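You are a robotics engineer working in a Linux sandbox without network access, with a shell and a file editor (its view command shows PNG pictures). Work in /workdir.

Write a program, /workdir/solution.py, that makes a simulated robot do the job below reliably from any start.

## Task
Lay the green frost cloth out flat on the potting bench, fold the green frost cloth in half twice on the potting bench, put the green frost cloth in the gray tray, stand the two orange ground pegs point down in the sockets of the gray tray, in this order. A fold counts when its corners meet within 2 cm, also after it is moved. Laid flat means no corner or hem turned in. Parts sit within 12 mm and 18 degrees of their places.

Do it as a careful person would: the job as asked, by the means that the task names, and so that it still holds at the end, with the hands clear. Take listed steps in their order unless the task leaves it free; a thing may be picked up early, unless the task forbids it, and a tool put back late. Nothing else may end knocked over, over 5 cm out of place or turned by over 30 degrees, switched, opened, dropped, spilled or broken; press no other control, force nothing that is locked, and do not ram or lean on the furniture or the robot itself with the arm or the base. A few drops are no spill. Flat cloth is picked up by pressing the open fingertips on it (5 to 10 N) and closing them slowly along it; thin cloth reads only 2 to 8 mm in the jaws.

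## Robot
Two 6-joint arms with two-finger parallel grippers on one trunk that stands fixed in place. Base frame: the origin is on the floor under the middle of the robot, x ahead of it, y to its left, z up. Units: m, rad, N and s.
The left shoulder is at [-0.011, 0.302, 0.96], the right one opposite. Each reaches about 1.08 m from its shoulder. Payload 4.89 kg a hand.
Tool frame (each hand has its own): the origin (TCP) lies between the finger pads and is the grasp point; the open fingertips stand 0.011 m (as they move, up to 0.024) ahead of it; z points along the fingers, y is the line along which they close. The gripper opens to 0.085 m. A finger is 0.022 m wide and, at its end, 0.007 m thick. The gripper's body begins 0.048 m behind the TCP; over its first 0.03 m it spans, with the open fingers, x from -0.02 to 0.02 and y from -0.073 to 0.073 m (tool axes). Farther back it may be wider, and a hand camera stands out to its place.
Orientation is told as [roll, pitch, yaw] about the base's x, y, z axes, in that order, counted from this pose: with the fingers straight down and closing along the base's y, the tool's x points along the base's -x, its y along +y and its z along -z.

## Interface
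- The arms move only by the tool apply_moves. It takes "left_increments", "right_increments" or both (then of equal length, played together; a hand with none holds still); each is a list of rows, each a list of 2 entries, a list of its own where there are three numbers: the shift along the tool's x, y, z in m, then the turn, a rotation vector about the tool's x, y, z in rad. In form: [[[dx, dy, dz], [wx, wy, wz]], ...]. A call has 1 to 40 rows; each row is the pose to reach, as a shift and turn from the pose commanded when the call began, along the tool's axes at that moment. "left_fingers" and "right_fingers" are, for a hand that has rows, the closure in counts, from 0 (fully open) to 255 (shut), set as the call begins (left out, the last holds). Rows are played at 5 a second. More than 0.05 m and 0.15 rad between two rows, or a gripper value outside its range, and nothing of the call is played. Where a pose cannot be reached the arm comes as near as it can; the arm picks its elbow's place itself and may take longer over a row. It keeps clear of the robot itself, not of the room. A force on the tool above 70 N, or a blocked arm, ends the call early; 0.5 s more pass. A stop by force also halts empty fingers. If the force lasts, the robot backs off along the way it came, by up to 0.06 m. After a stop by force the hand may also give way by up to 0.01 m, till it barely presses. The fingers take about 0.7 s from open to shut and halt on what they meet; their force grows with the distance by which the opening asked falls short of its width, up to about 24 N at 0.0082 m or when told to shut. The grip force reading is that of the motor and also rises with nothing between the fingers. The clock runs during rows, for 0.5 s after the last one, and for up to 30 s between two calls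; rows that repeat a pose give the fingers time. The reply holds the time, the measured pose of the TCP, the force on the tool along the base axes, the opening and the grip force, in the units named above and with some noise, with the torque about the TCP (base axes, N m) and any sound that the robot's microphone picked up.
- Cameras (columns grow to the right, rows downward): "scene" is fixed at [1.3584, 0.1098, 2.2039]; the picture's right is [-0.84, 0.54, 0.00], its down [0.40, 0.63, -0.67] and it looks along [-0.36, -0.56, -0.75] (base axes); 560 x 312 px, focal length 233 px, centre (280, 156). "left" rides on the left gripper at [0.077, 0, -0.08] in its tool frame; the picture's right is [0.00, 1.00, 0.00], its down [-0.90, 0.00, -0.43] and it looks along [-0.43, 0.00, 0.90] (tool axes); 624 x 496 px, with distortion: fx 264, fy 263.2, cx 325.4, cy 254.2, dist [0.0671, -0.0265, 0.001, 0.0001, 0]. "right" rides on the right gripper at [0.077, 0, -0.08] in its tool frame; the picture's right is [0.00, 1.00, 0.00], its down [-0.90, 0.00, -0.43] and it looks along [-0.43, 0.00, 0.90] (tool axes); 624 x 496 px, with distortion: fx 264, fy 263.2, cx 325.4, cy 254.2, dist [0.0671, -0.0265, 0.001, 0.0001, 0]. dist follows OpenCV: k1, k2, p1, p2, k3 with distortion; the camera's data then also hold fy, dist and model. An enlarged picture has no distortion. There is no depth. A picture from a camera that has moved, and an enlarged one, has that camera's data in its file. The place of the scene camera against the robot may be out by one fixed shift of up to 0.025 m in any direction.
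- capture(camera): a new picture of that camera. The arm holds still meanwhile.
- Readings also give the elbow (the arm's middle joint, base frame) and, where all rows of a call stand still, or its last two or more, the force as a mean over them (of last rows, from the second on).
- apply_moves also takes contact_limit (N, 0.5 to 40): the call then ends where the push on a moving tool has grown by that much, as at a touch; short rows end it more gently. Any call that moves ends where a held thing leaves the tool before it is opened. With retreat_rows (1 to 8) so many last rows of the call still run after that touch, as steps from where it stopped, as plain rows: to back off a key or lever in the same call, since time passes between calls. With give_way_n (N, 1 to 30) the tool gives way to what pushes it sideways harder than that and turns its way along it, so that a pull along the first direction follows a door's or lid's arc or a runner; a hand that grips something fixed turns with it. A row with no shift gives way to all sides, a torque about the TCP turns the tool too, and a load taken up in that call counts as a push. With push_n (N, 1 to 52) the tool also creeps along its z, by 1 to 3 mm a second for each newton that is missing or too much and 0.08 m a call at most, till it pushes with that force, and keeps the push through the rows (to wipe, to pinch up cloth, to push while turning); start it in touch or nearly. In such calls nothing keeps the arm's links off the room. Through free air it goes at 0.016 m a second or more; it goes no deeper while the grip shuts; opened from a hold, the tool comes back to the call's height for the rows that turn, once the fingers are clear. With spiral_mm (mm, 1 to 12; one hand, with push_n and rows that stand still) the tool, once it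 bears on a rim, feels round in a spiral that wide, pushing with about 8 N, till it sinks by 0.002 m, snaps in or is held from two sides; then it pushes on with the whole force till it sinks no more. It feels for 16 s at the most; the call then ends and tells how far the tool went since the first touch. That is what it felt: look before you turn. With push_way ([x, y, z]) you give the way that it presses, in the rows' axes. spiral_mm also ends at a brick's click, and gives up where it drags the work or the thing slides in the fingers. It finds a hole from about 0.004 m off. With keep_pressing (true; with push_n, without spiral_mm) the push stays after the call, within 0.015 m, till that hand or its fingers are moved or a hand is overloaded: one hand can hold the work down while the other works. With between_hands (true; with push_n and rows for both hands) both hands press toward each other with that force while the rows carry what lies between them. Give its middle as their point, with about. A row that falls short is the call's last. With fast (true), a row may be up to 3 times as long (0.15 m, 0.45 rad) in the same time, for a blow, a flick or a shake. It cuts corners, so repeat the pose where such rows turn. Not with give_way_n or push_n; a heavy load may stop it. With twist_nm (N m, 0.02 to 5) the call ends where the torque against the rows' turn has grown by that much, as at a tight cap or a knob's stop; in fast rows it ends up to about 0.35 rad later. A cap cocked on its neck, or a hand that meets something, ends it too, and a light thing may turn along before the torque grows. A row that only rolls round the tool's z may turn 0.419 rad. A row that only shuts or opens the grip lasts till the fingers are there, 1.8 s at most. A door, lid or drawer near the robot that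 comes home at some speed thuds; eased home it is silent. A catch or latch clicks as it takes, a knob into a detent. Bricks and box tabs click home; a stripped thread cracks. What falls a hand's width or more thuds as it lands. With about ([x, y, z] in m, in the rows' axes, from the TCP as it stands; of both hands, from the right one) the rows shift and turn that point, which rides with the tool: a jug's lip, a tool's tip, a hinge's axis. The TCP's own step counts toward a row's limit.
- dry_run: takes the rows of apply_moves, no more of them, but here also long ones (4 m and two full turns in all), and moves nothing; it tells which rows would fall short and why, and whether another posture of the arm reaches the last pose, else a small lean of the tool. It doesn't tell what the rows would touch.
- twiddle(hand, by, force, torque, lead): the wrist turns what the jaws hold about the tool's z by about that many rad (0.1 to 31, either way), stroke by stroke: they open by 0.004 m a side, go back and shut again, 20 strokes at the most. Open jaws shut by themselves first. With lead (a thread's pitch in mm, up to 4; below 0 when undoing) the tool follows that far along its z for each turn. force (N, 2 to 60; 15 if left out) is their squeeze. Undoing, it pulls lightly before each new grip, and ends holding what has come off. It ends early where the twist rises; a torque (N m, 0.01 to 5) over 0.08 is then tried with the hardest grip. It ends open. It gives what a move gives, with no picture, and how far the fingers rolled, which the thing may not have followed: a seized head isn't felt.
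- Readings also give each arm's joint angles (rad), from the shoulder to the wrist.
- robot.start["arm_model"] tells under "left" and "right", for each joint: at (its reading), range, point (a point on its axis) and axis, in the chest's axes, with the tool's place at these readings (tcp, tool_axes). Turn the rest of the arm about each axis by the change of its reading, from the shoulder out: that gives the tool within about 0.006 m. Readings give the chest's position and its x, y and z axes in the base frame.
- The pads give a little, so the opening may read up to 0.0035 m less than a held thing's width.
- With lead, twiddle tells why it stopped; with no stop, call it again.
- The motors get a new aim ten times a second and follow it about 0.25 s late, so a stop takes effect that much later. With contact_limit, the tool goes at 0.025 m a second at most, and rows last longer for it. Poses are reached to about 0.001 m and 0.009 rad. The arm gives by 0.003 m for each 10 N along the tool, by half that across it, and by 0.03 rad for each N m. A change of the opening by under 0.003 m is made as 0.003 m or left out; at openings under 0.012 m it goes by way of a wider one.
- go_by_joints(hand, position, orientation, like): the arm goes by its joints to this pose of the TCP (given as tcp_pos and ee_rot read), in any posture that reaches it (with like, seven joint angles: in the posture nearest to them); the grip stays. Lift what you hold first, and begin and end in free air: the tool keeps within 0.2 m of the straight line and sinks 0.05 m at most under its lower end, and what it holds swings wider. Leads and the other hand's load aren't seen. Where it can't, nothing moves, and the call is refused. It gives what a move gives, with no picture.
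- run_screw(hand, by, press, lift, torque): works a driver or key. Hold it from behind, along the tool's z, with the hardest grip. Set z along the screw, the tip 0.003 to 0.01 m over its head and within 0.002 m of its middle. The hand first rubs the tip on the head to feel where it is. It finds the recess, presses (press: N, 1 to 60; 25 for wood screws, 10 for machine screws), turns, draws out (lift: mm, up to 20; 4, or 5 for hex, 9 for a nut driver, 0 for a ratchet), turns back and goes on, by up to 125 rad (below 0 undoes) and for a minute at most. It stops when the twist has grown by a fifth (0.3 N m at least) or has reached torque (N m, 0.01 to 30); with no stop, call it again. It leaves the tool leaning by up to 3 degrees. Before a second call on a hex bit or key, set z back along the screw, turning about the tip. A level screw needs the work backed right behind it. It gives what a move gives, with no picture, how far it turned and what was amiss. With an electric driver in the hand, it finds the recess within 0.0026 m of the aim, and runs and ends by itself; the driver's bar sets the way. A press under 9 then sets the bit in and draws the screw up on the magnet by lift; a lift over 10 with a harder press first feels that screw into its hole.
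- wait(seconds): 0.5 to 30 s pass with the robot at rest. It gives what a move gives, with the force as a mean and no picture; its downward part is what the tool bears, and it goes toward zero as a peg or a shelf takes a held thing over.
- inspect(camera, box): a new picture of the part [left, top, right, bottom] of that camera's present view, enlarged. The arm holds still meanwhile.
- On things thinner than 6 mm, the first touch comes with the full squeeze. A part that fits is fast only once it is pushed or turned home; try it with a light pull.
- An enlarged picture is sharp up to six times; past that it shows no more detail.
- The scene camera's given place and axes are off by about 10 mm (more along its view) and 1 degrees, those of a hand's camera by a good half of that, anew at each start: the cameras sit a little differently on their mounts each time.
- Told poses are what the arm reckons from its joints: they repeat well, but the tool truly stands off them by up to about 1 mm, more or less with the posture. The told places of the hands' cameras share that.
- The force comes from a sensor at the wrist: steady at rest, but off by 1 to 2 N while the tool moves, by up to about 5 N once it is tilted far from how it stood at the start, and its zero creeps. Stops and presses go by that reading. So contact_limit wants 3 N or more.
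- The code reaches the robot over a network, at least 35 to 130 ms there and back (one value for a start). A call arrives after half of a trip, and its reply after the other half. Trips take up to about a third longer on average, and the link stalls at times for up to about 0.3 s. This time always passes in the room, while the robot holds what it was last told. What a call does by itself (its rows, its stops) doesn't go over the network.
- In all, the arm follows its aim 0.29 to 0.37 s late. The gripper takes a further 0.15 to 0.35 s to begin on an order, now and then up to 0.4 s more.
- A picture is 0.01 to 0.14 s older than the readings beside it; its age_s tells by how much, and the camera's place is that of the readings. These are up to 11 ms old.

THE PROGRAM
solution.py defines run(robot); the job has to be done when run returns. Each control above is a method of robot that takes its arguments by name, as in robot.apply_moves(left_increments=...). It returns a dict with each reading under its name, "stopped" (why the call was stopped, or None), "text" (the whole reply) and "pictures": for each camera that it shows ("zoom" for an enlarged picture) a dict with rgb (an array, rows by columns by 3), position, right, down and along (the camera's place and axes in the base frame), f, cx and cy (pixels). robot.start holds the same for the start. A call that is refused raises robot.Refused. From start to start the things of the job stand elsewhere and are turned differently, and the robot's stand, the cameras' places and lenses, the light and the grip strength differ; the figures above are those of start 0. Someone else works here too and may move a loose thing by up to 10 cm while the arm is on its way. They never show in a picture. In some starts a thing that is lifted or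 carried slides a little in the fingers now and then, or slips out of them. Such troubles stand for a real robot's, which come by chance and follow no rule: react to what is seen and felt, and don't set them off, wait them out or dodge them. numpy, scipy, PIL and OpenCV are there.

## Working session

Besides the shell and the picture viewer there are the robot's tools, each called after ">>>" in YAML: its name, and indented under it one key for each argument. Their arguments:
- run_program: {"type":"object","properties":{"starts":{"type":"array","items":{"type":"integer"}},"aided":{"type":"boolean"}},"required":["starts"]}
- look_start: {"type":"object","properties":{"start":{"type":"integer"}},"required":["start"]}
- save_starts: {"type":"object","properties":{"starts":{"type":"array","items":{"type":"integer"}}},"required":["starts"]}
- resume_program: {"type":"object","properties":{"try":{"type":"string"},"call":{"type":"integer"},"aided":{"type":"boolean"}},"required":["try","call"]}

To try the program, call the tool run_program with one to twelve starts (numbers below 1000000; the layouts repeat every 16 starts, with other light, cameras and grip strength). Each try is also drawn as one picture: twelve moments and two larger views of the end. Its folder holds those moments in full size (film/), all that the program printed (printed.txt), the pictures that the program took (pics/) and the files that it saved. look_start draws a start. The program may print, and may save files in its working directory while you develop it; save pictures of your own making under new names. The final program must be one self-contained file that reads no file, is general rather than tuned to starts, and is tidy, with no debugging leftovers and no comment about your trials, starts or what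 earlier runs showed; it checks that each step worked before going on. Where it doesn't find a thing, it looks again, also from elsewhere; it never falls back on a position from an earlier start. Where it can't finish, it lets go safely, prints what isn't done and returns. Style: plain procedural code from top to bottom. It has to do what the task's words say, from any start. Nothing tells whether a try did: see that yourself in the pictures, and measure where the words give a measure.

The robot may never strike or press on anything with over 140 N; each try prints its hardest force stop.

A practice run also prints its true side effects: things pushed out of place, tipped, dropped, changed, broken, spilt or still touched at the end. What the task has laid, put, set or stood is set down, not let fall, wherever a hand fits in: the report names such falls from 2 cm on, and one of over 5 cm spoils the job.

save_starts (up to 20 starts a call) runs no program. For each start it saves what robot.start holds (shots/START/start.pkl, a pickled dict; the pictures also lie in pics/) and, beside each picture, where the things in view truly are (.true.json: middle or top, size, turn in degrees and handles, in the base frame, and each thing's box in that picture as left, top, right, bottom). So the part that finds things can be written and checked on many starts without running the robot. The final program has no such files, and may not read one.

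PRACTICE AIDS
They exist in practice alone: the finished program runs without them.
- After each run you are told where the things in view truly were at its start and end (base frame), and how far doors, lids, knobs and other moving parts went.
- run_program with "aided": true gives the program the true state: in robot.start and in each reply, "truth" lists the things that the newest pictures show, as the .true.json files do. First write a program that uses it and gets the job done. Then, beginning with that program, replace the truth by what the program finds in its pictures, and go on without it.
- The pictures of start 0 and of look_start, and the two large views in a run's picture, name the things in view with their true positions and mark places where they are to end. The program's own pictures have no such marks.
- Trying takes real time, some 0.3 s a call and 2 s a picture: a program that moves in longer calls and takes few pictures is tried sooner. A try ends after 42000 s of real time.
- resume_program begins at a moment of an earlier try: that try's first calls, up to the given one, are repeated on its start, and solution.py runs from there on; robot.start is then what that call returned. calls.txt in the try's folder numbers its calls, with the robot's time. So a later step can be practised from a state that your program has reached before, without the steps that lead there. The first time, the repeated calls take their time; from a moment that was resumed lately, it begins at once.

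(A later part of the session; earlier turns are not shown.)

```bash
cd /workdir; sed -n 333,392p dev/core.py; cat dev/flat.py
```

```text
        found.append(SimpleNamespace(place=tip if blunt < 0.003 and angle > 1.1 else line[index], inward=unit(a + b),
                                     index=index, angle=angle, blunt=blunt, runs=runs, merit=merit))
    return found


def orange_of(view):
    red, green, blue = logs_of(view)
    return np.minimum(red - blue, 3 * (red - green)) * view.shown


def pegs_in(view):
    """The orange pegs lying in a view: the middle of each and the way its point shows."""
    orange, found = orange_of(view), []
    for level in (0.6, 0.52, 0.7, 0.45, 0.85, 0.39, 0.33, 0.27, 1.0, 0.22):
        labels = cv2.connectedComponents((orange > level).astype(np.uint8))[1]
        for label in np.flatnonzero(np.abs(np.bincount(labels.ravel()) * view.cell ** 2 - 0.0018) < 0.0009):
            cells = np.stack([view.x[labels == label], view.y[labels == label]], 1)
            middle = cells.mean(0)
            way = np.linalg.svd(cells - middle, full_matrices=False)[2][0]
            run, side = (cells - middle) @ way, cross(way, cells - middle)
            place = middle + way * (run.max() + run.min()) / 2
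            if (0.088 < np.ptp(run) < 0.115 and 0.02 < np.ptp(side) < 0.042
                    and all(np.linalg.norm(place - peg.place) > 0.02 for peg in found)):
                found.append(SimpleNamespace(place=place, way=way * np.sign(run.max() + run.min())))
    return found


def shade_of(view):
    """A function that gives the view's brightness, on a logarithmic scale, at places."""
    shade = np.log(cv2.cvtColor(view.rgb, cv2.COLOR_RGB2GRAY).astype(np.float32) + 10)
    shade = cv2.GaussianBlur(shade, (0, 0), 0.0006 / view.cell)
    return lambda points: cv2.remap(shade, ((points - view.corner) / view.cell).astype(np.float32), None,
                                    cv2.INTER_LINEAR, borderMode=cv2.BORDER_REPLICATE)


def rings_in(view):
    """Places that look like a socket's mouth in a view drawn at its height, with their merits, the best first."""
    at, grid = shade_of(view), np.dstack([view.x, view.y])
    rings = sum(np.tanh((at(grid + 0.012 * way) - at(grid + 0.0085 * way)) / 0.2)
                for way in along(np.arange(16) * np.pi / 8).T) / 16 * view.shown
    rings = cv2.GaussianBlur(rings.astype(np.float32), (0, 0), 0.0007 / view.cell)
    peaks = (rings == cv2.dilate(rings, np.ones((15, 15)))) & (rings > 0.35)
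    return sorted(zip(grid[peaks], rings[peaks]), key=lambda ring: -ring[1])[:25]


def tray_in(view):
    """The tray's middle, yaw and sockets in a view drawn at the height of its rim; None if it does not show."""
    at, rings, best = shade_of(view), rings_in(view), (0.9, None)
    for left, left_merit in rings:
        for right, right_merit in rings:
            if abs(np.linalg.norm(left - right) - 2 * SOCKET[1]) < 0.006:
                across = unit(left - right)
                ahead = np.array([across[1], -across[0]])
                middle = (left + right) / 2 - SOCKET[0] * ahead
                walls = middle + np.array([np.outer(np.linspace(-0.13, 0.0, 30), ahead) + side * 0.122 * across
                                           for side in (1, -1)])
                rim = np.tanh(np.ptp([at(walls + shift * across) for shift in np.linspace(-0.004, 0.004, 7)], axis=0) / 0.3)
                merit = min(left_merit, right_merit) + rim.mean(1).min()
                if merit > best[0]:
                    best = merit, SimpleNamespace(middle=middle, yaw=heading(ahead), sockets=[left, right], merit=merit)


def corners_within(view, line):
    """The outline's corners, but for those that the view's own border makes."""
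    inside = cv2.erode(view.shown.astype(np.uint8), np.ones((21, 21)), borderValue=0)
    return [c for c in (corners_of(line) if line is not None else [])
            if inside[tuple(np.clip((c.place - view.corner) / view.cell, 0, len(inside) - 1).astype(int)[::-1])]]


def blunt_corner(line, inward):
    """The outline's outermost point against a direction, taken for a corner that is turned in."""
    return SimpleNamespace(place=line[np.argmin(line @ inward)], inward=unit(inward), merit=-4.0)


def closer_look(hand, corner, yaw, tilt):
    """A corner as it shows from close above it, or None."""
    above = (*(np.array([*corner.place, 0.0]) - 0.125 * attitude(yaw, tilt)[:, 2]), yaw, tilt, 0.0)
    move(**{hand: [lift(hand, 0.12), above]}, step=SWIFT, fingers=0, settle=1)
    view = zoom(hand, corner.place, 0.07, cell=0.0005)
    line = outline_of(view, green_of(view))
    shown('close', view, line)
    if line is None or np.linalg.norm(line - corner.place, axis=1).min() > 0.03:
        return None
    alike = [c for c in corners_within(view, line) if np.linalg.norm(c.place - corner.place) < 0.035 and c.inward @ corner.inward > 0.7]
    blunt = blunt_corner(line[np.linalg.norm(line - corner.place, axis=1) < 0.035], corner.inward)
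    return max(alike + [blunt], key=lambda c: c.merit)


def pick_corner(hand, corner, yaw_near=None, depth=0.016):
    """Look at a corner from close by and pinch it. A thin grip may hold the mere tip, so it is taken anew once."""
    raised = False
    for _ in range(4):
        hold = hold_at(hand, corner.place, corner.inward, 1, depth, yaw_near)
        corner = hold and closer_look(hand, corner, hold.yaw, hold.tilt)
        hold = corner and hold_at(hand, corner.place, corner.inward, 1, depth, yaw_near)
        if not hold:
            note('   no stance', hand, corner and corner.place)
            return False
        opening = pinch(hand, hold)
        if opening > (0.00135 if raised else 0.00175):
            return True
        raised = opening > 0.0008
        depth = 0.015 if raised else min(depth + 0.005, 0.026)
        grip([hand], counts(0.04))
    return False


def slide(hand, start, shift, closing=RIGHTWARD, level=0.0):
    """Press the shut fingertips on something that lies about so high and draw it along.

    Near its base an arm would jam on an outward stroke, so there the fingers trail.
    """
    stance = pinch_attitude(hand, [start + shift, start], closing, level=level)
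    if not stance:
        return
    outward = start - S.shoulder[hand][:2]
    trail = np.interp(np.linalg.norm(outward), (0.48, 0.66), (0.7, 0.0)) * (unit(outward) @ unit(shift) > 0.3)
    angles = leaning(*stance, 0.0, trail * unit(outward))
    move(**{hand: [lift(hand, 0.14)] + [standing(start, level + z, 0.0, *angles) for z in (0.08, 0.015)]}, fingers=255)
    move(**{hand: [standing(start, -0.004, 0.0, *angles)]}, step=0.012, options={"contact_limit": 4})
    move(**{hand: [(None, None, S.aim[hand][2] - 0.002)]})
    move(**{hand: [(*(S.aim[hand][:2] + shift),)]}, step=0.01, pressed=True, options={"contact_limit": 25})
    note('   slide', start.round(3), shift.round(3), np.round(angles, 1), S.now[hand + '_force'])
    move(**{hand: [lift(hand, 0.12)]})


def turn_out(corner):
    """Stroke outward with one slanting fingertip just above the cloth, which opens a corner that lies turned in."""
    hold = hold_at("right", corner.place, corner.inward, 1, 0.04)

    def stroke(run, height):
        return standing(corner.place + run * corner.inward, height, 0.045, hold.yaw, hold.tilt, -0.45 * hold.side)

    move(right=[lift("right", 0.1), stroke(0.035, 0.07), stroke(0.035, 0.012)], fingers=counts(0.045))
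    move(right=[stroke(0.035, -0.004)], step=0.012, options={"contact_limit": 4})
    level = S.aim["right"][2] - stroke(0.035, 0.0)[2] + 0.0025
    move(right=[stroke(0.035, level), stroke(-0.04, level), stroke(-0.045, 0.03), stroke(-0.02, 0.08)], step=0.012)
    note('   turn out', corner.place.round(3), round(level, 4))


def let_go(*hands, opening=0.06):
    grip(hands, counts(opening), rows=3)
    move(**{h: [(None, None, S.aim[h][2] + 0.1)] for h in hands})


# ------------------------------------------------- the cloth in both hands

def together(pose_of, way):
    """Both hands' ways through some stations, the right wrist giving way outward where the arms would meet."""
    def giving(pose, give):
        tips = np.array(pose[:3]) + TIP * attitude(*pose[3:])[:, 2]
        return tips_at(tips[:2], tips[2], *leaning(*pose[3:], give * unit(tips[:2] - S.shoulder["right"][:2])))

    stations = [max(({"left": pose_of("left", *station), "right": giving(pose_of("right", *station), give)}
                     for give in (0.0, 0.2, 0.4, 0.6, 0.8)), key=lambda poses: min(clearance(poses), 0.18)) for station in way]
    return {h: [poses[h] for poses in stations] for h in HANDS}


def by_hem(left, across, span, way):
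    """Ways for the hands that hold a hem from its left end on, through (distance ahead, height, the cloth's slope)."""
    ahead = np.array([-across[1], across[0]])

    def pose_of(hand, run, height, slope):
        side, square, flat = -1 if hand == "left" else 1, round(np.cos(S.turn[hand])), np.cos(slope) ** 2
        spot = left + run * ahead + (span / 2 + side * (span / 2 - 0.01 * flat)) * across
        yaw = heading(across) + S.turn[hand] + side * abs(square) * np.arctan(np.cos(slope))
        tilt = -side * square * np.arcsin(np.sin(slope) / np.sqrt(2))
        roll = -0.35 * np.cos(yaw) if hand == "left" and not square else 0.0
        swing = side * across * APART[hand] * flat * (span < 0.2)
        if hand == "left" and S.slant:
            swing = -S.slant * flat * unit(across + np.sign(np.cos(slope)) * ahead)
        return tips_at(spot, height, *leaning(yaw, tilt, roll, swing))

    return together(pose_of, way)


def carry(span, way, **options):
    """Lead the held hem, square to the bench, through (x, height, the cloth's slope)."""
    return move(**by_hem(np.array([0.0, SIDE - 0.02 * (span < 0.378)]), RIGHTWARD, span, way), **options)


def both_hold():
    return all(holds(h) for h in HANDS)


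def hang(slope, longest):
    """Lift the cloth in both hands, turn it square to the bench and draw it taut; tells the hands' distance or None."""
    left, right = (tips_of(h)[:2] for h in HANDS)
    span, top = np.linalg.norm(right - left) - 0.03, [(-0.17, LONG + 0.02, PLUMB)]
    move(**by_hem(left, unit(right - left), span, [(0.0, 0.07, (3 * slope + PLUMB) / 4)]), step=0.04)
    if both_hold() and carry(span, top):
        carry(longest, top, step=0.003 if slope else 0.0012, options={"contact_limit": 3})
        span = np.linalg.norm(tips_of("left") - tips_of("right")) - 0.003
        note('span %.3f' % span, [(S.now[h + '_opening'], near(h), round(np.degrees(S.aim[h][3]))) for h in HANDS], S.now['right_force']); scene('hang', 0.25, 0.42)
        return span if both_hold() else None
    return None


def lay_away(span):
    """Lay the cloth that hangs by a long hem on the bench, away from the robot, touching down at a shallow angle."""
    start, end, low = EDGE + 0.01, min(0.05, farthest("left", SIDE - 0.02, 0.01, 0.5)), 0.09
    runs = np.linspace(0, end - start, 9)
    falls = np.interp(runs, (0, 0.05, 0.12, 0.205, 0.305), (0.008, 0.026, 0.053, 0.118, 0.224))
    heights = np.maximum(low, SHORT - falls)
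    bends = np.minimum(2.4 * runs, np.interp(heights, (0.07, 0.15, 0.26), (1.0, 0.6, 0.33)))
    if carry(span, [(start, SHORT + 0.02, PLUMB)], settle=4):
        carry(span, [*zip(start + runs, heights, PLUMB + bends), (end, low, 2.95)], step=0.025, settle=1)


# ------------------------------------------------------------- laying flat

def usable(corner):
    x, y = corner.place
    return EDGE + 0.012 < x < 0.22 and -0.76 < y < -0.165 and hold_at("right", corner.place, corner.inward, 1, 0.04)


def comb(span):
    """Let the cloth down before the bench and draw it over the edge, which strokes its lower hem straight."""
    end = min(FAR, farthest("left", SIDE, 0.03, 0.65))
    carry(span, [(EDGE - 0.045, SHORT + 0.03, PLUMB)], settle=4)
    carry(span, [(EDGE - 0.045, min(0.3, end - EDGE - 0.05), PLUMB), (end - 0.08, 0.08, 2.5), (end, 0.022, 2.95)], step=0.025, settle=1)


def trailing_tips():
    """The corners of the cloth that trails from the left hand, first those that may end a long hem from there."""
    line, held = overview(), tips_of("left")[:2]
    tips = [c for c in corners_of(line) if c.inward[0] < -0.3 and c.merit > -4]
    farthest_out = blunt_corner(line, [-1.0, 0.0])
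    tips += [farthest_out] * all(np.linalg.norm(c.place - farthest_out.place) > 0.03 for c in tips)
    tips = [c for c in tips if c.place[0] > EDGE + 0.07 and usable(c)]
    note('tips', [(c.place.round(3), round(np.linalg.norm(c.place - held), 3), round(c.merit, 1)) for c in tips])
    return sorted(tips, key=lambda c: 25 * abs(np.linalg.norm(c.place - held) - LONG + 0.02) - np.clip(c.merit, -2.0, -0.7))[:2]


def next_corner(span):
    """Lay the cloth down toward the robot and move the right hand on to one of the corners that trail."""
    start = min(farthest("left", SIDE - 0.02, 0.29, 1.6), farthest("right", SIDE, 0.0, 0.2) + 0.045, 0.01)
    carry(span, [(start, 0.315, PLUMB)], settle=4)
    carry(span, [(start - 0.14, 0.215, 1.25), (-0.235, 0.05, 0.6)], step=0.025)
    if not both_hold():
        return False
    let_go("right")
    move(left=[(-0.27, -0.185)])
    S.turn = {"left": max(S.turn["left"] - np.pi, -1.25), "right": 0.0}
    tips = trailing_tips() if holds("left") else []
    for tip in tips:
        if pick_corner("right", tip, -1.0):
            if S.now["right_opening"] < 0.0025 or tip is tips[-1]:
                return True
            let_go("right")
    return False


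def spread(slope, longest):
    """With two corners in the hands, go on to a long hem; True if the cloth was laid out by one."""
    span, fresh = hang(slope, longest), slope != PLUMB
    if span and not fresh:
        span = next_corner(span) and hang(np.pi, 0.58)
    if span and span > LONG + 0.015:
        span, fresh = next_corner(span) and hang(np.pi, 0.58), False
    if not span or not 0.378 < span < LONG + 0.015:
        return False
    if fresh and span > 0.39:
        comb(span)
    else:
        lay_away(span)
    scene('away', 0.05, 0.36)
    if not both_hold():
        return False
    let_go(*HANDS, opening=0.07)
    return True


def watch_edge():
    """The outline and corners of what lies on the bench by its front edge, as the left hand sees them."""
    view = zoom("left", (-0.16, -0.28), 0.16)
    line = outline_of(view, green_of(view) * (view.x > EDGE + 0.003))
    shown('tail', view)
    return line, corners_within(view, line)


def take_tail():
    """Draw the cloth that hangs from the right hand over the bench's edge, and take its last corner in the left."""
    crossing, aside = np.array([EDGE, -0.235]), along(-0.9)
    for height in (0.38, 0.27):
        park("left")
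        move(right=[(*lift("right", 0.32), None, 0, 0), (-0.2, -0.3, 0.62, 0.9), (*(crossing - 0.05 * DRAG),)], settle=4)
        move(right=[(None, None, height), (*(crossing + (height - 0.04) * DRAG), 0.24)], step=0.03)
        if not holds("right"):
            return False
        move(left=[eye_pose("left", (-0.25, -0.1, 0.3), 0.0, 0.0)], step=SWIFT, fingers=0, settle=1)
        for _ in range(6):
            line = watch_edge()[0]
            if line is None or line[:, 0].min() > EDGE + 0.025:
                break
            pull = 0.022 if line[:, 0].min() > EDGE + 0.006 else 0.045
            move(right=[(*(S.aim["right"][:3] + pull * np.array([*DRAG, 0.3])),)], step=0.02, settle=1)
        reach, height = min(np.linalg.norm(S.aim["right"][:2] - crossing), 0.46), S.aim["right"][2] - 0.05
        for more in (0.0, 0.06):
            move(right=[(*(crossing + (reach + more) * aside), height, 0.65)])
            tail = min(watch_edge()[1], key=lambda c: c.place @ DRAG - 0.012 * max(c.merit, -3), default=None)
            note('tail', tail and (tail.place.round(3), round(tail.merit, 1)), near('right'))
            if not holds("right"):
                return False
            if tail and tail.place[0] > EDGE + 0.012 and -0.335 < tail.place[1] < -0.165:
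                if pick_corner("left", tail, 0.8):
                    return True
                break
    move(right=[(None, None, 0.06)])
    let_go("right")
    return False


def make_room(corner):
    """Lean the right hand about its fingertips if its arm would bar the left one from a corner."""
    if clearance({"left": (*corner.place, 0.12, 0.8, 0.3, 0.0)}) < 0.21:
        move(right=[tips_at(tips_of("right")[:2], 0.02, S.aim["right"][3], -0.55)])


def take_hem(hem):
    """Take the near hem's left and right corner in the two hands, or else nothing."""
    left, right = hem
    way = heading(right.place - left.place)
    if not pick_corner("right", right, way + np.pi / 4):
        return False
    make_room(left)
    if not pick_corner("left", left, 0.8):
        let_go("right")
        return False
    S.turn = {"left": np.pi * round((S.aim["left"][3] - way + np.pi / 4) / np.pi), "right": 0.0}
    return True


def box_of(line):
    """The outline's near left, far left, far right and near right corners."""
    return np.array([line[np.argmax(line @ way)] for way in ([-1, 1], [1, 1], [1, -1], [-1, -1])])


def area_of(line):
    return cross(line, np.roll(line, -1, 0)).sum() / 2


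def four_corners(line):
    """Where the outline's four sides would meet, in the order of its box, and how far the cloth keeps from there."""
    corners = []
    for outward in ([-1, 1], [1, 1], [1, -1], [-1, -1]):
        onward = np.roll(line, -np.argmax(line @ outward), 0)
        (p, a), (q, b) = ((side[35:65].mean(0), unit((side[65:95] - side[35:65]).mean(0))) for side in (onward, onward[::-1]))
        tip = p + a * cross(q - p, b) / cross(a, b) if abs(a @ b) < 0.3 else onward[0] + 0.03 * unit(outward)
        gaps = np.linalg.norm(line - tip, axis=1)
        corners.append(SimpleNamespace(tip=tip, gap=gaps.min(), place=line[gaps.argmin()], inward=-unit(outward)))
    return corners


def tidy_up(line, done):
    """If the cloth lies open by a long hem, turn out a corner, draw it on from the edge or stretch a side; True if so."""
    box, corners, share = box_of(line), four_corners(line), area_of(line) / SHORT / LONG
    far, lags = box[1:3], FAR - box[1:3, 0]
    if not (LONG - 0.06 < far[0, 1] - far[1, 1] < LONG + 0.02 and area_of(line) > -0.85 * area_of(box)):
        return False
    overhangs = line[:, 0].min() < EDGE + 0.014
    ears = [c for c in corners if c.gap > 0.011 and not times_in(done["ears"], c.place) and usable(c)]
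    lack, end, start = max((length - np.linalg.norm(corners[a].tip - corners[b].tip), a, b)
                           for a, b, length in ((3, 0, LONG), (2, 1, LONG), (1, 0, SHORT), (2, 3, SHORT)))
    if ears and (overhangs or share > 0.92) and len(done["ears"]) < 5:
        done["ears"].append(ears[0].place)
        turn_out(ears[0])
    elif overhangs and lags.max() > 0.004 and len(done["pulls"]) < 8:
        side = lags.argmax()
        spot = line[np.argmin(np.linalg.norm(line - far[side] - 0.18 * (far[1 - side] - far[side]), axis=1))] - [0.03, 0.0]
        run = min(lags[side], np.ptp(lags) + 0.05, 0.09)
        aside = np.clip(SIDE + 0.005 - LONG / 2 - far[:, 1].mean(), -0.02, 0.02) + (-0.1 if side else 0.1) * run
        done["pulls"].append(spot)
        slide("right", spot, np.array([run, aside]))
    elif not overhangs and share > 0.88 and 0.012 < lack < 0.07 and len(done["stretches"]) < 2:
        done["stretches"].append(corners[end].place)
        slide("right", corners[end].place + 0.04 * corners[end].inward, lack * unit(corners[end].tip - corners[start].tip))
    else:
        return False
    return True


def near_hem(line):
    """The two ends of the outline's near side, be they sound corners or not; None if they make no hem."""
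    ends = []
    for inward in ([1.0, -1.0], [1.0, 1.0]):
        blunt = blunt_corner(line, inward)
        ends.append(max([blunt] + [c for c in corners_of(line) if np.linalg.norm(c.place - blunt.place) < 0.025
                                   and c.inward @ blunt.inward > 0.8], key=lambda c: c.merit))
    hem = ends[1].place - ends[0].place
    return ends if 0.27 < -hem[1] < LONG + 0.02 and abs(hem[0]) < 0.15 else None


def draw_off_board(hem):
    """If a hem's left corner lies on the board, draw the hem to the right by its other corner."""
    left, right = hem
    if left.place[1] < -0.168 or not usable(right):
        return False
    slide("right", right.place + 0.035 * right.inward, (left.place[1] + 0.21) * RIGHTWARD)
    return True


def dent_of(line):
    """How far the outline strays from four straight sides."""
    box = np.array([c.tip for c in four_corners(line)])
    return np.abs([cross(line - a, unit(b - a)) for a, b in zip(box, np.roll(box, 1, 0))]).min(0).max()


def lies_flat(line):
    box = box_of(line)
    return (area_of(line) > 0.965 * SHORT * LONG and max(c.gap for c in four_corners(line)) <= 0.011 and dent_of(line) < 0.016
            and np.linalg.norm(box[0] - box[3]) > LONG - 0.03 and box[0, 1] > -0.3 and line[:, 0].min() > S.brink + 0.005)


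def lies_folded(line):
    return area_of(line) < 0.58 * SHORT * LONG and len(line) > 600 and dent_of(line) < 0.02 and max(c.gap for c in four_corners(line)) < 0.025


def take_any(line, tried):
    """Take the likeliest corner in the right hand, or else any part of the cloth's edge; of folds, the top layer."""
    corner = max(filter(usable, corners_of(line)), key=lambda c: c.merit - 3 * times_in(tried, c.place), default=None)
    if corner and times_in(tried, corner.place) < 2:
        tried.append(corner.place)
        if lies_folded(line):
            pinch("right", hold_at("right", corner.place + 0.02 * corner.inward, corner.inward, 1, 0.035), roll=0.0)
        else:
            pick_corner("right", corner)
        return
    sides = np.roll(line, -8, 0) - np.roll(line, 8, 0)
    edge = [SimpleNamespace(place=place, inward=along(heading(side) + np.pi / 2)) for place, side in zip(line[::20], sides[::20])]
    edge.sort(key=lambda e: times_in(tried, e.place) - np.linalg.norm(e.place - line.mean(0)))
    spot = next(filter(usable, edge), None)
    if spot is None:
        raise Unfinished("the cloth lies out of reach")
    tried.append(spot.place)
    gather("right", hold_at("right", spot.place, spot.inward, 1, 0.04))


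def times_in(tried, place):
    return sum(np.linalg.norm(place - earlier) < 0.015 for earlier in tried)


def clear_hands():
    """Put down what the left hand holds, unless the right holds it too, and get that hand out of the way."""
    S.slant = 0.0
    if both_hold():
        let_go("left")
    elif holds("left"):
        park("right")
        y = next((y for y in (-0.33, -0.28) if clearance({"left": (-0.17, y, 0.56, 0, 0, 0)}) > 0.19), -0.24)
        move(left=[(*lift("left", 0.3), None, 0, 0), (-0.17, y, 0.56, 0.0)], settle=2)
        move(left=[(None, None, 0.25), (min(0.0, farthest("left", y, 0.0, 0.5)), y, 0.05)], step=0.035)
        let_go("left")
    park("left")


def lay_flat():
    """Open the cloth till it lies flat with a long hem toward the robot; tells its outline."""
    tried, done, laid, passes = [], defaultdict(list), False, 0
    while S.now["time"] < PATIENCE:
        clear_hands()
        if not holds("right"):
            line = overview()
            note('area %.2f' % (area_of(line) / SHORT / LONG), *(['gaps', [round(c.gap * 1000) for c in four_corners(line)], 'dent %.0f' % (dent_of(line) * 1000), 'T', D.truth and D.truth['lies_open']] if area_of(line) > 0.8 * SHORT * LONG else []))
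            if lies_flat(line):
                return line
            if tidy_up(line, done):
                continue
            share = area_of(line) / SHORT / LONG
            hem = near_hem(line) if (share > 0.3 if laid else share > 0.55 and not lies_folded(line)) else None
            done, passes = defaultdict(list), passes + 1
            if hem and passes < 6 and draw_off_board(hem):
                continue
            if hem and passes < 6 and all(map(usable, hem)):
                laid = not take_hem(hem) or spread(0.0, np.linalg.norm(hem[0].place - hem[1].place) + 0.04)
                continue
            take_any(line, tried)
        laid, passes = False, 0
        if holds("right") and take_tail():
            S.turn = {h: np.pi / 2 for h in HANDS}
            laid = spread(PLUMB, 0.6)
    raise Unfinished("the cloth does not lie flat")
```

```bash
cd /workdir; cat dev/fold.py
```

```text
# ----------------------------------------------------------------- folding

INSET = 0.015
LETTING_OVER = ((-0.04, 0.0), (0.0, 0.0), (0.05, 0.0035), (0.09, 0.015), (0.15, 0.056), (0.2, 0.11), (0.255, 0.175))
TURNING_BACK = ((0.245, 0.16, 1.45), (0.19, 0.15, 1.1), (0.1, 0.15, 0.8))


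def lead(left, across, span, way, **options):
    """Lead the held hem along a way that is counted from a place for its left end."""
    return move(**by_hem(left, across, span, way), **options)


def held_hem():
    """The left fingertips' place, and the direction and length of the line from there to the right ones."""
    left, right = (tips_of(h)[:2] for h in HANDS)
    return left, unit(right - left), np.linalg.norm(right - left)


def side_edge(spot):
    """Where the left side of the cloth that lies about a spot runs, seen by the hand with the better view."""
    found = []
    for hand in HANDS:
        lens = lens_now(hand)
        column, row = project(lens, S.fix[hand], np.array([*spot, 0.0]))
        if 30 < column < 594 and 30 < row < (460 if abs(column - lens["cx"]) > 110 else FINGERS_ROW - 15):
            view = zoom(hand, spot + 0.02 * RIGHTWARD, 0.085, cell=0.0006, lowest=496)
            line = outline_of(view, green_of(view) * (np.abs(view.x - spot[0]) < 0.012))
            eye = camera(lens, S.fix[hand])[0]
            shown('low', view)
            if line is not None:
                found.append((abs(eye[1] - spot[1]) / eye[2], line[:, 1].max()))
                note('   by', hand, round(column), round(row), eye.round(3), found[-1][1].round(4))
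    return min(found)[1] if found else spot[1]


def scooping(spot, height, opening, way, slant):
    """The pose of a hand, slanting along a way, that has the end of its lower finger over a spot, at a height."""
    angles = leaning(heading(way) + np.pi / 2, 0.0, 0.0, -slant * way)
    axes = attitude(*angles)
    return (*(np.array([*spot, height]) - ahead_at(opening) * axes[:, 2] + opening / 2 * np.sign(axes[2, 1]) * axes[:, 1]), *angles)


def scooping_line():
    """How far left by the bench's edge the left arm can still take a corner from below."""
    for y in np.arange(SIDE - 0.01, -0.3, -0.005):
        if within_reach("left", scooping(np.array([S.brink - 0.036, y + 0.01]), 0.0, 0.07, along(-np.pi / 4), 0.65)):
            break
    return y


def scoop(hand, corner, inset):
    """Take a left corner that overhangs the bench's edge by its faces, with one finger from below; tells the opening."""
    above = (*corner.place, 0.125, 0.0, 0.0, 0.0)
    move(**{hand: [lift(hand, 0.12), above]}, step=SWIFT, fingers=0, settle=1)
    view = zoom(hand, corner.place, 0.07, cell=0.0005); shown('close', view)
    line = outline_of(view, green_of(view) * (view.x < S.brink + 0.012))
    if line is None:
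        return 0.0
    spot = np.array([S.brink - 0.011, line[:, 1].max() - inset])
    S.beyond = spot[0] - line[line[:, 1] > spot[1] - 0.01, 0].min() + 0.003
    if S.beyond < 0.002:
        note('   no overhang', S.beyond); pairs('   before')
        return 0.0
    for slant, skew in ((s, k) for k in (0.0, -0.2, 0.2, -0.4) for s in (SLANT, 0.8, 0.7, 0.6)):
        way = along(skew - np.pi / 4)
        stages = [scooping(spot - back * way, height, 0.07, way, slant) for back, height in
                  ((0.035, 0.05), (0.035, -0.002), (0.025, -0.028), (0.0, -0.037), (0.0, -0.018), (0.007, -0.003), (0.0, 0.002))]
        if all(within_reach(hand, pose) for pose in stages) and can_go(hand, *stages):
            break
    note('   scoop', hand, spot.round(3), 'beyond %.3f' % S.beyond, slant, skew); pairs('   before')
    move(**{hand: stages[:2]}, fingers=counts(0.07))
    for leg in (stages[2:4], stages[4:]):
        move(**{hand: leg}, step=0.012, options={"contact_limit": 5})
    for opening in (0.045, 0.02, 0.0):
        move(**{hand: [scooping(spot, 0.004, opening, way, slant)]}, fingers=counts(opening), settle=1)
    move(**{hand: [(None, None, S.aim[hand][2] + 0.015)]}, settle=1)
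    note('   scooped', S.now[hand + '_opening'], inhand(hand))
    return S.now[hand + "_opening"]


def release(hand, opening):
    """Open a hand a little and draw it back along its fingers, which leaves a corner where it is."""
    move(**{hand: [(None, None, S.aim[hand][2] + 0.01)]}, fingers=counts(opening), settle=3)
    move(**{hand: [(*(S.aim[hand][:3] - 0.08 * tool(hand)[1][:, 2]),)]}, step=0.018)


def take_middles(line):
    """Pinch up the middles of the two short hems, drawing the cloth nearer first if the left arm falls short."""
    for _ in range(6):
        near_left, far_left, far_right, near_right = (c.tip for c in four_corners(line))
        ahead = unit(far_left + far_right - near_left - near_right)
        inside = 0.012 * np.array([ahead[1], -ahead[0]])
        left = far_left + SHORT / 2 * unit(near_left - far_left) + inside
        right = far_right + SHORT / 2 * unit(near_right - far_right) - inside
        for nearer in np.arange(0, 0.3, 0.01):
            hold = hold_at("left", left - [nearer, 0.0], ahead, 1, 0.0, np.pi / 2)
            if hold and abs(along(hold.yaw) @ ahead) < 0.31:
                break
        if nearer == 0:
            first = hold_at("right", right, ahead, 1, 0.0, -np.pi / 2)
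            return first and pinch("right", first, 0.0) > 0.0014 and pinch("left", hold, 0.0) > 0.0014
        start = np.maximum((near_left + near_right) / 2 + [0.025, 0.0], [S.brink + 0.065, -1.0])
        slide("right", start, np.array([max(-nearer - 0.012, S.brink + 0.015 - start[0]), 0.0]))
        line = overview()
    return False


def by_ridge(left, across, way, stances):
    """Ways for the hands that hold a ridge from its left end on, through (distance ahead, height, the wrists' lean)."""
    ahead = np.array([-across[1], across[0]])

    def pose_of(hand, run, height, lean):
        offset, turn, tilt = stances[hand]
        swing = lean * ahead * (0.4 if hand == "left" else 1.0)
        return tips_at(left + run * ahead + offset * across, height, *leaning(heading(across) + turn, tilt, 0.0, swing))

    return together(pose_of, way)


def first_fold(line):
    """Lift the flat cloth along its middle, so that its halves hang together, and draw it on again over the edge."""
    if not take_middles(line):
        return False
    left, across, span = held_hem()
    span = max(span, LONG - 0.03)
    stances = {h: (span * (h == "right"), np.pi * round((S.aim[h][3] - heading(across)) / np.pi), S.aim[h][4]) for h in HANDS}
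    move(**by_ridge(left, across, [(0.0, 0.08, 0.0), (0.0, 0.2, 0.0)], stances), step=0.03)
    left = np.array([S.brink - 0.023, min(scooping_line(), SIDE - 0.02) - 0.012])
    move(**by_ridge(left, RIGHTWARD, [(-0.007, 0.2, 0.0)], stances), step=0.035, settle=4); scene('hang', 0.1, 0.33)
    move(**by_ridge(left, RIGHTWARD, [(-0.007, 0.13, 0.0)], stances), step=0.03)
    move(**by_ridge(left, along(0.05 - np.pi / 2), [(0.04, 0.11, 0.2), (0.11, 0.06, 0.5), (0.164, 0.02, 0.7)], stances),
         step=0.02, settle=1)
    held = both_hold()
    release("right", 0.03)
    release("left", 0.03)
    clear_hands()
    return held


def folded_to(length):
    """The corners of the cloth if it lies half its breadth by so long, else None."""
    line = overview()
    corners = four_corners(line); boxed('FOLD', line)
    return corners if abs(area_of(line) / (length * SHORT / 2) - 1) < 0.09 and dent_of(line) < 0.025 else None


def pick_fold(corner):
    """Pinch the strip's closed corner across the fold, which takes both layers equally far from the hem."""
    for depth in (0.012, 0.012, 0.016):
        hold = hold_at("right", corner.place, corner.inward, 1, 0.018, -0.8)
        corner = hold and closer_look("right", corner, hold.yaw, hold.tilt)
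        if not corner:
            return False
        lengthwise, crosswise = (along(heading(corner.inward) + turn) for turn in (np.pi / 4, -np.pi / 4))
        hold = hold_at("right", corner.place + 0.014 * lengthwise, crosswise, 2, depth, -1.5)
        if hold and pinch("right", hold) > 0.0017:
            return True
        grip(["right"], counts(0.04))
    return False


def take_end(loose, closed):
    """Hang the strip by the two corners of its left end; tells the hands' distance, or None."""
    park("right")
    if scoop("left", loose, INSET) < 0.0019 or not (pick_fold(closed) if D.v2 else pick_corner("right", closed, -0.8, 0.018)):
        return None
    S.turn, S.slant = {h: 0.0 for h in HANDS}, SLANT
    left, across, span = held_hem()
    span -= 0.002
    lead(left + [0.03, 0.0], along(-0.6), span, [(0.0, 0.15, 2.2)], step=0.04)
    lead(np.array([-0.2, SIDE - 0.05]), RIGHTWARD, span, [(0.0, LONG + 0.03, PLUMB)])
    scene('hang', 0.25, 0.42); note('span %.3f' % span, 'V2' * D.v2, [(S.now[h + '_opening'], inhand(h)) for h in HANDS])
    return span if both_hold() else None


def second_fold():
    """Let the strip's lower end just over the bench's edge, lay more than half of it down and roll the rest back."""
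    corners = folded_to(LONG)
    span = corners and take_end(*corners[:2])
    if not span:
        return False
    left, drop = np.array([S.brink, min(scooping_line(), SIDE - 0.06)]), LONG - INSET - 0.016
    lead(left, RIGHTWARD, span, [(-0.04, LONG + 0.02, PLUMB)], settle=5)
    lead(left, RIGHTWARD, span, [(run, drop - fall, PLUMB) for run, fall in LETTING_OVER], step=0.02)
    lead(left, RIGHTWARD, span, TURNING_BACK, step=0.025, settle=1)
    if not both_hold():
        return False
    plumb = left[1] + 0.013
    side = side_edge(np.array([S.brink + 0.018, plumb]))
    skew = np.clip((plumb - side) / LONG, -0.12, 0.12)
    left, across = np.array([S.brink - 0.023, side - S.beyond + 0.004]), along(2 * skew - np.pi / 2)
    pairs('look %.3f' % (plumb - side))
    lead(left, across, span + 0.008, [(0.06, 0.09, 0.4), (INSET + 0.02, 0.03, 0.2), (INSET + 0.001, 0.014, 0.2)],
         step=0.02, settle=1)
    scene2('rel', [*(left + 0.09 * RIGHTWARD), 0.0], 0.2); note('   in', inhand('left'), '|', inhand('right'))
    held = both_hold()
    release("right", 0.045)
    release("left", 0.025)
    clear_hands()
    return held


def into_tray():
    """Take the packet by its four corners, hang it over the tray and lay it in."""
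    corners = folded_to(LONG / 2); spread_of('F2')
    if not corners:
        return False
    corner, _, opposite, _ = corners
    size, corner.inward = np.hypot(SHORT, LONG) / 2, unit(opposite.tip - corner.tip)
    park("right")
    tray = find_tray()
    way = along(tray.yaw - np.arctan2(SHORT, LONG))
    far = tray.middle + size / 2 * way
    hand = min(HANDS, key=lambda h: cdist([corner.place, far], [S.shoulder[h][:2]]).max())
    park(other(hand))
    if scoop(hand, corner, 0.02) < 0.002:
        return False
    yaw, drop = heading(corner.inward) + np.pi / 2, size - 0.022
    move(**{hand: [tips_at(corner.place + run * corner.inward, height, yaw, 0.0) for run, height in ((0.06, 0.09), (0.14, 0.2), (0.13, 0.37))]
            + [tips_at(far + 0.025 * way, 0.37, heading(way) + np.pi / 2, 0.0)]}, step=0.035, settle=4)
    scene2('hung', [*far, 0.2], 0.25); spread_of('hung'); note('   in', S.now[hand + '_opening'], inhand(hand))
    slope = ((-0.025, drop + 0.01, 0.0), (0.02, drop - 0.01, 0.0), (0.08, drop - 0.045, 0.1), (0.17, drop - 0.13, 0.3),
             (drop - 0.045, 0.08, 0.45), (drop - 0.018, 0.04, 0.45))
    move(**{hand: [tips_at(far - run * way, height, *leaning(heading(way) + np.pi / 2, 0.0, 0.0, -slant * way))
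                   for run, height, slant in slope]}, step=0.02, settle=1)
    S.stack = tips_of(hand)[:2]
    release(hand, 0.03)
    return True


def packet_in_tray():
    """The outline of the cloth in the tray, in the tray's own axes; None if it does not show there."""
    park("right")
    tray = find_tray()
    move(left=[eye_pose("left", (*(tray.middle - [0.03, 0.0]), 0.36), 0.0, 0.0)], settle=1)
    view = zoom("left", tray.middle, 0.17, 0.025, 0.0006)
    line = outline_of(view, green_of(view))
    shown('tray', view); spread_of('tray'); dump('tray', view, tray=tray); line is not None and boxed('TRAY', line)
    return None if line is None else (line - tray.middle) @ np.array([along(tray.yaw), along(tray.yaw + np.pi / 2)]).T


def out_of_tray(spot):
    """Pinch the cloth that lies in the tray and lift it clear."""
    for inside in (0.0, 0.03, 0.06):
        for hand in HANDS[::-1]:
            park(other(hand))
            hold = hold_at(hand, spot - inside * unit(spot), -unit(spot), 1, 0.02, level=0.02)
            if hold and pinch(hand, hold, 0.0, 0.05) > 0.0014:
                move(**{hand: [(None, None, 0.2), (-0.12, -0.05, 0.56, None, 0.0, 0.0)]})
                return
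```

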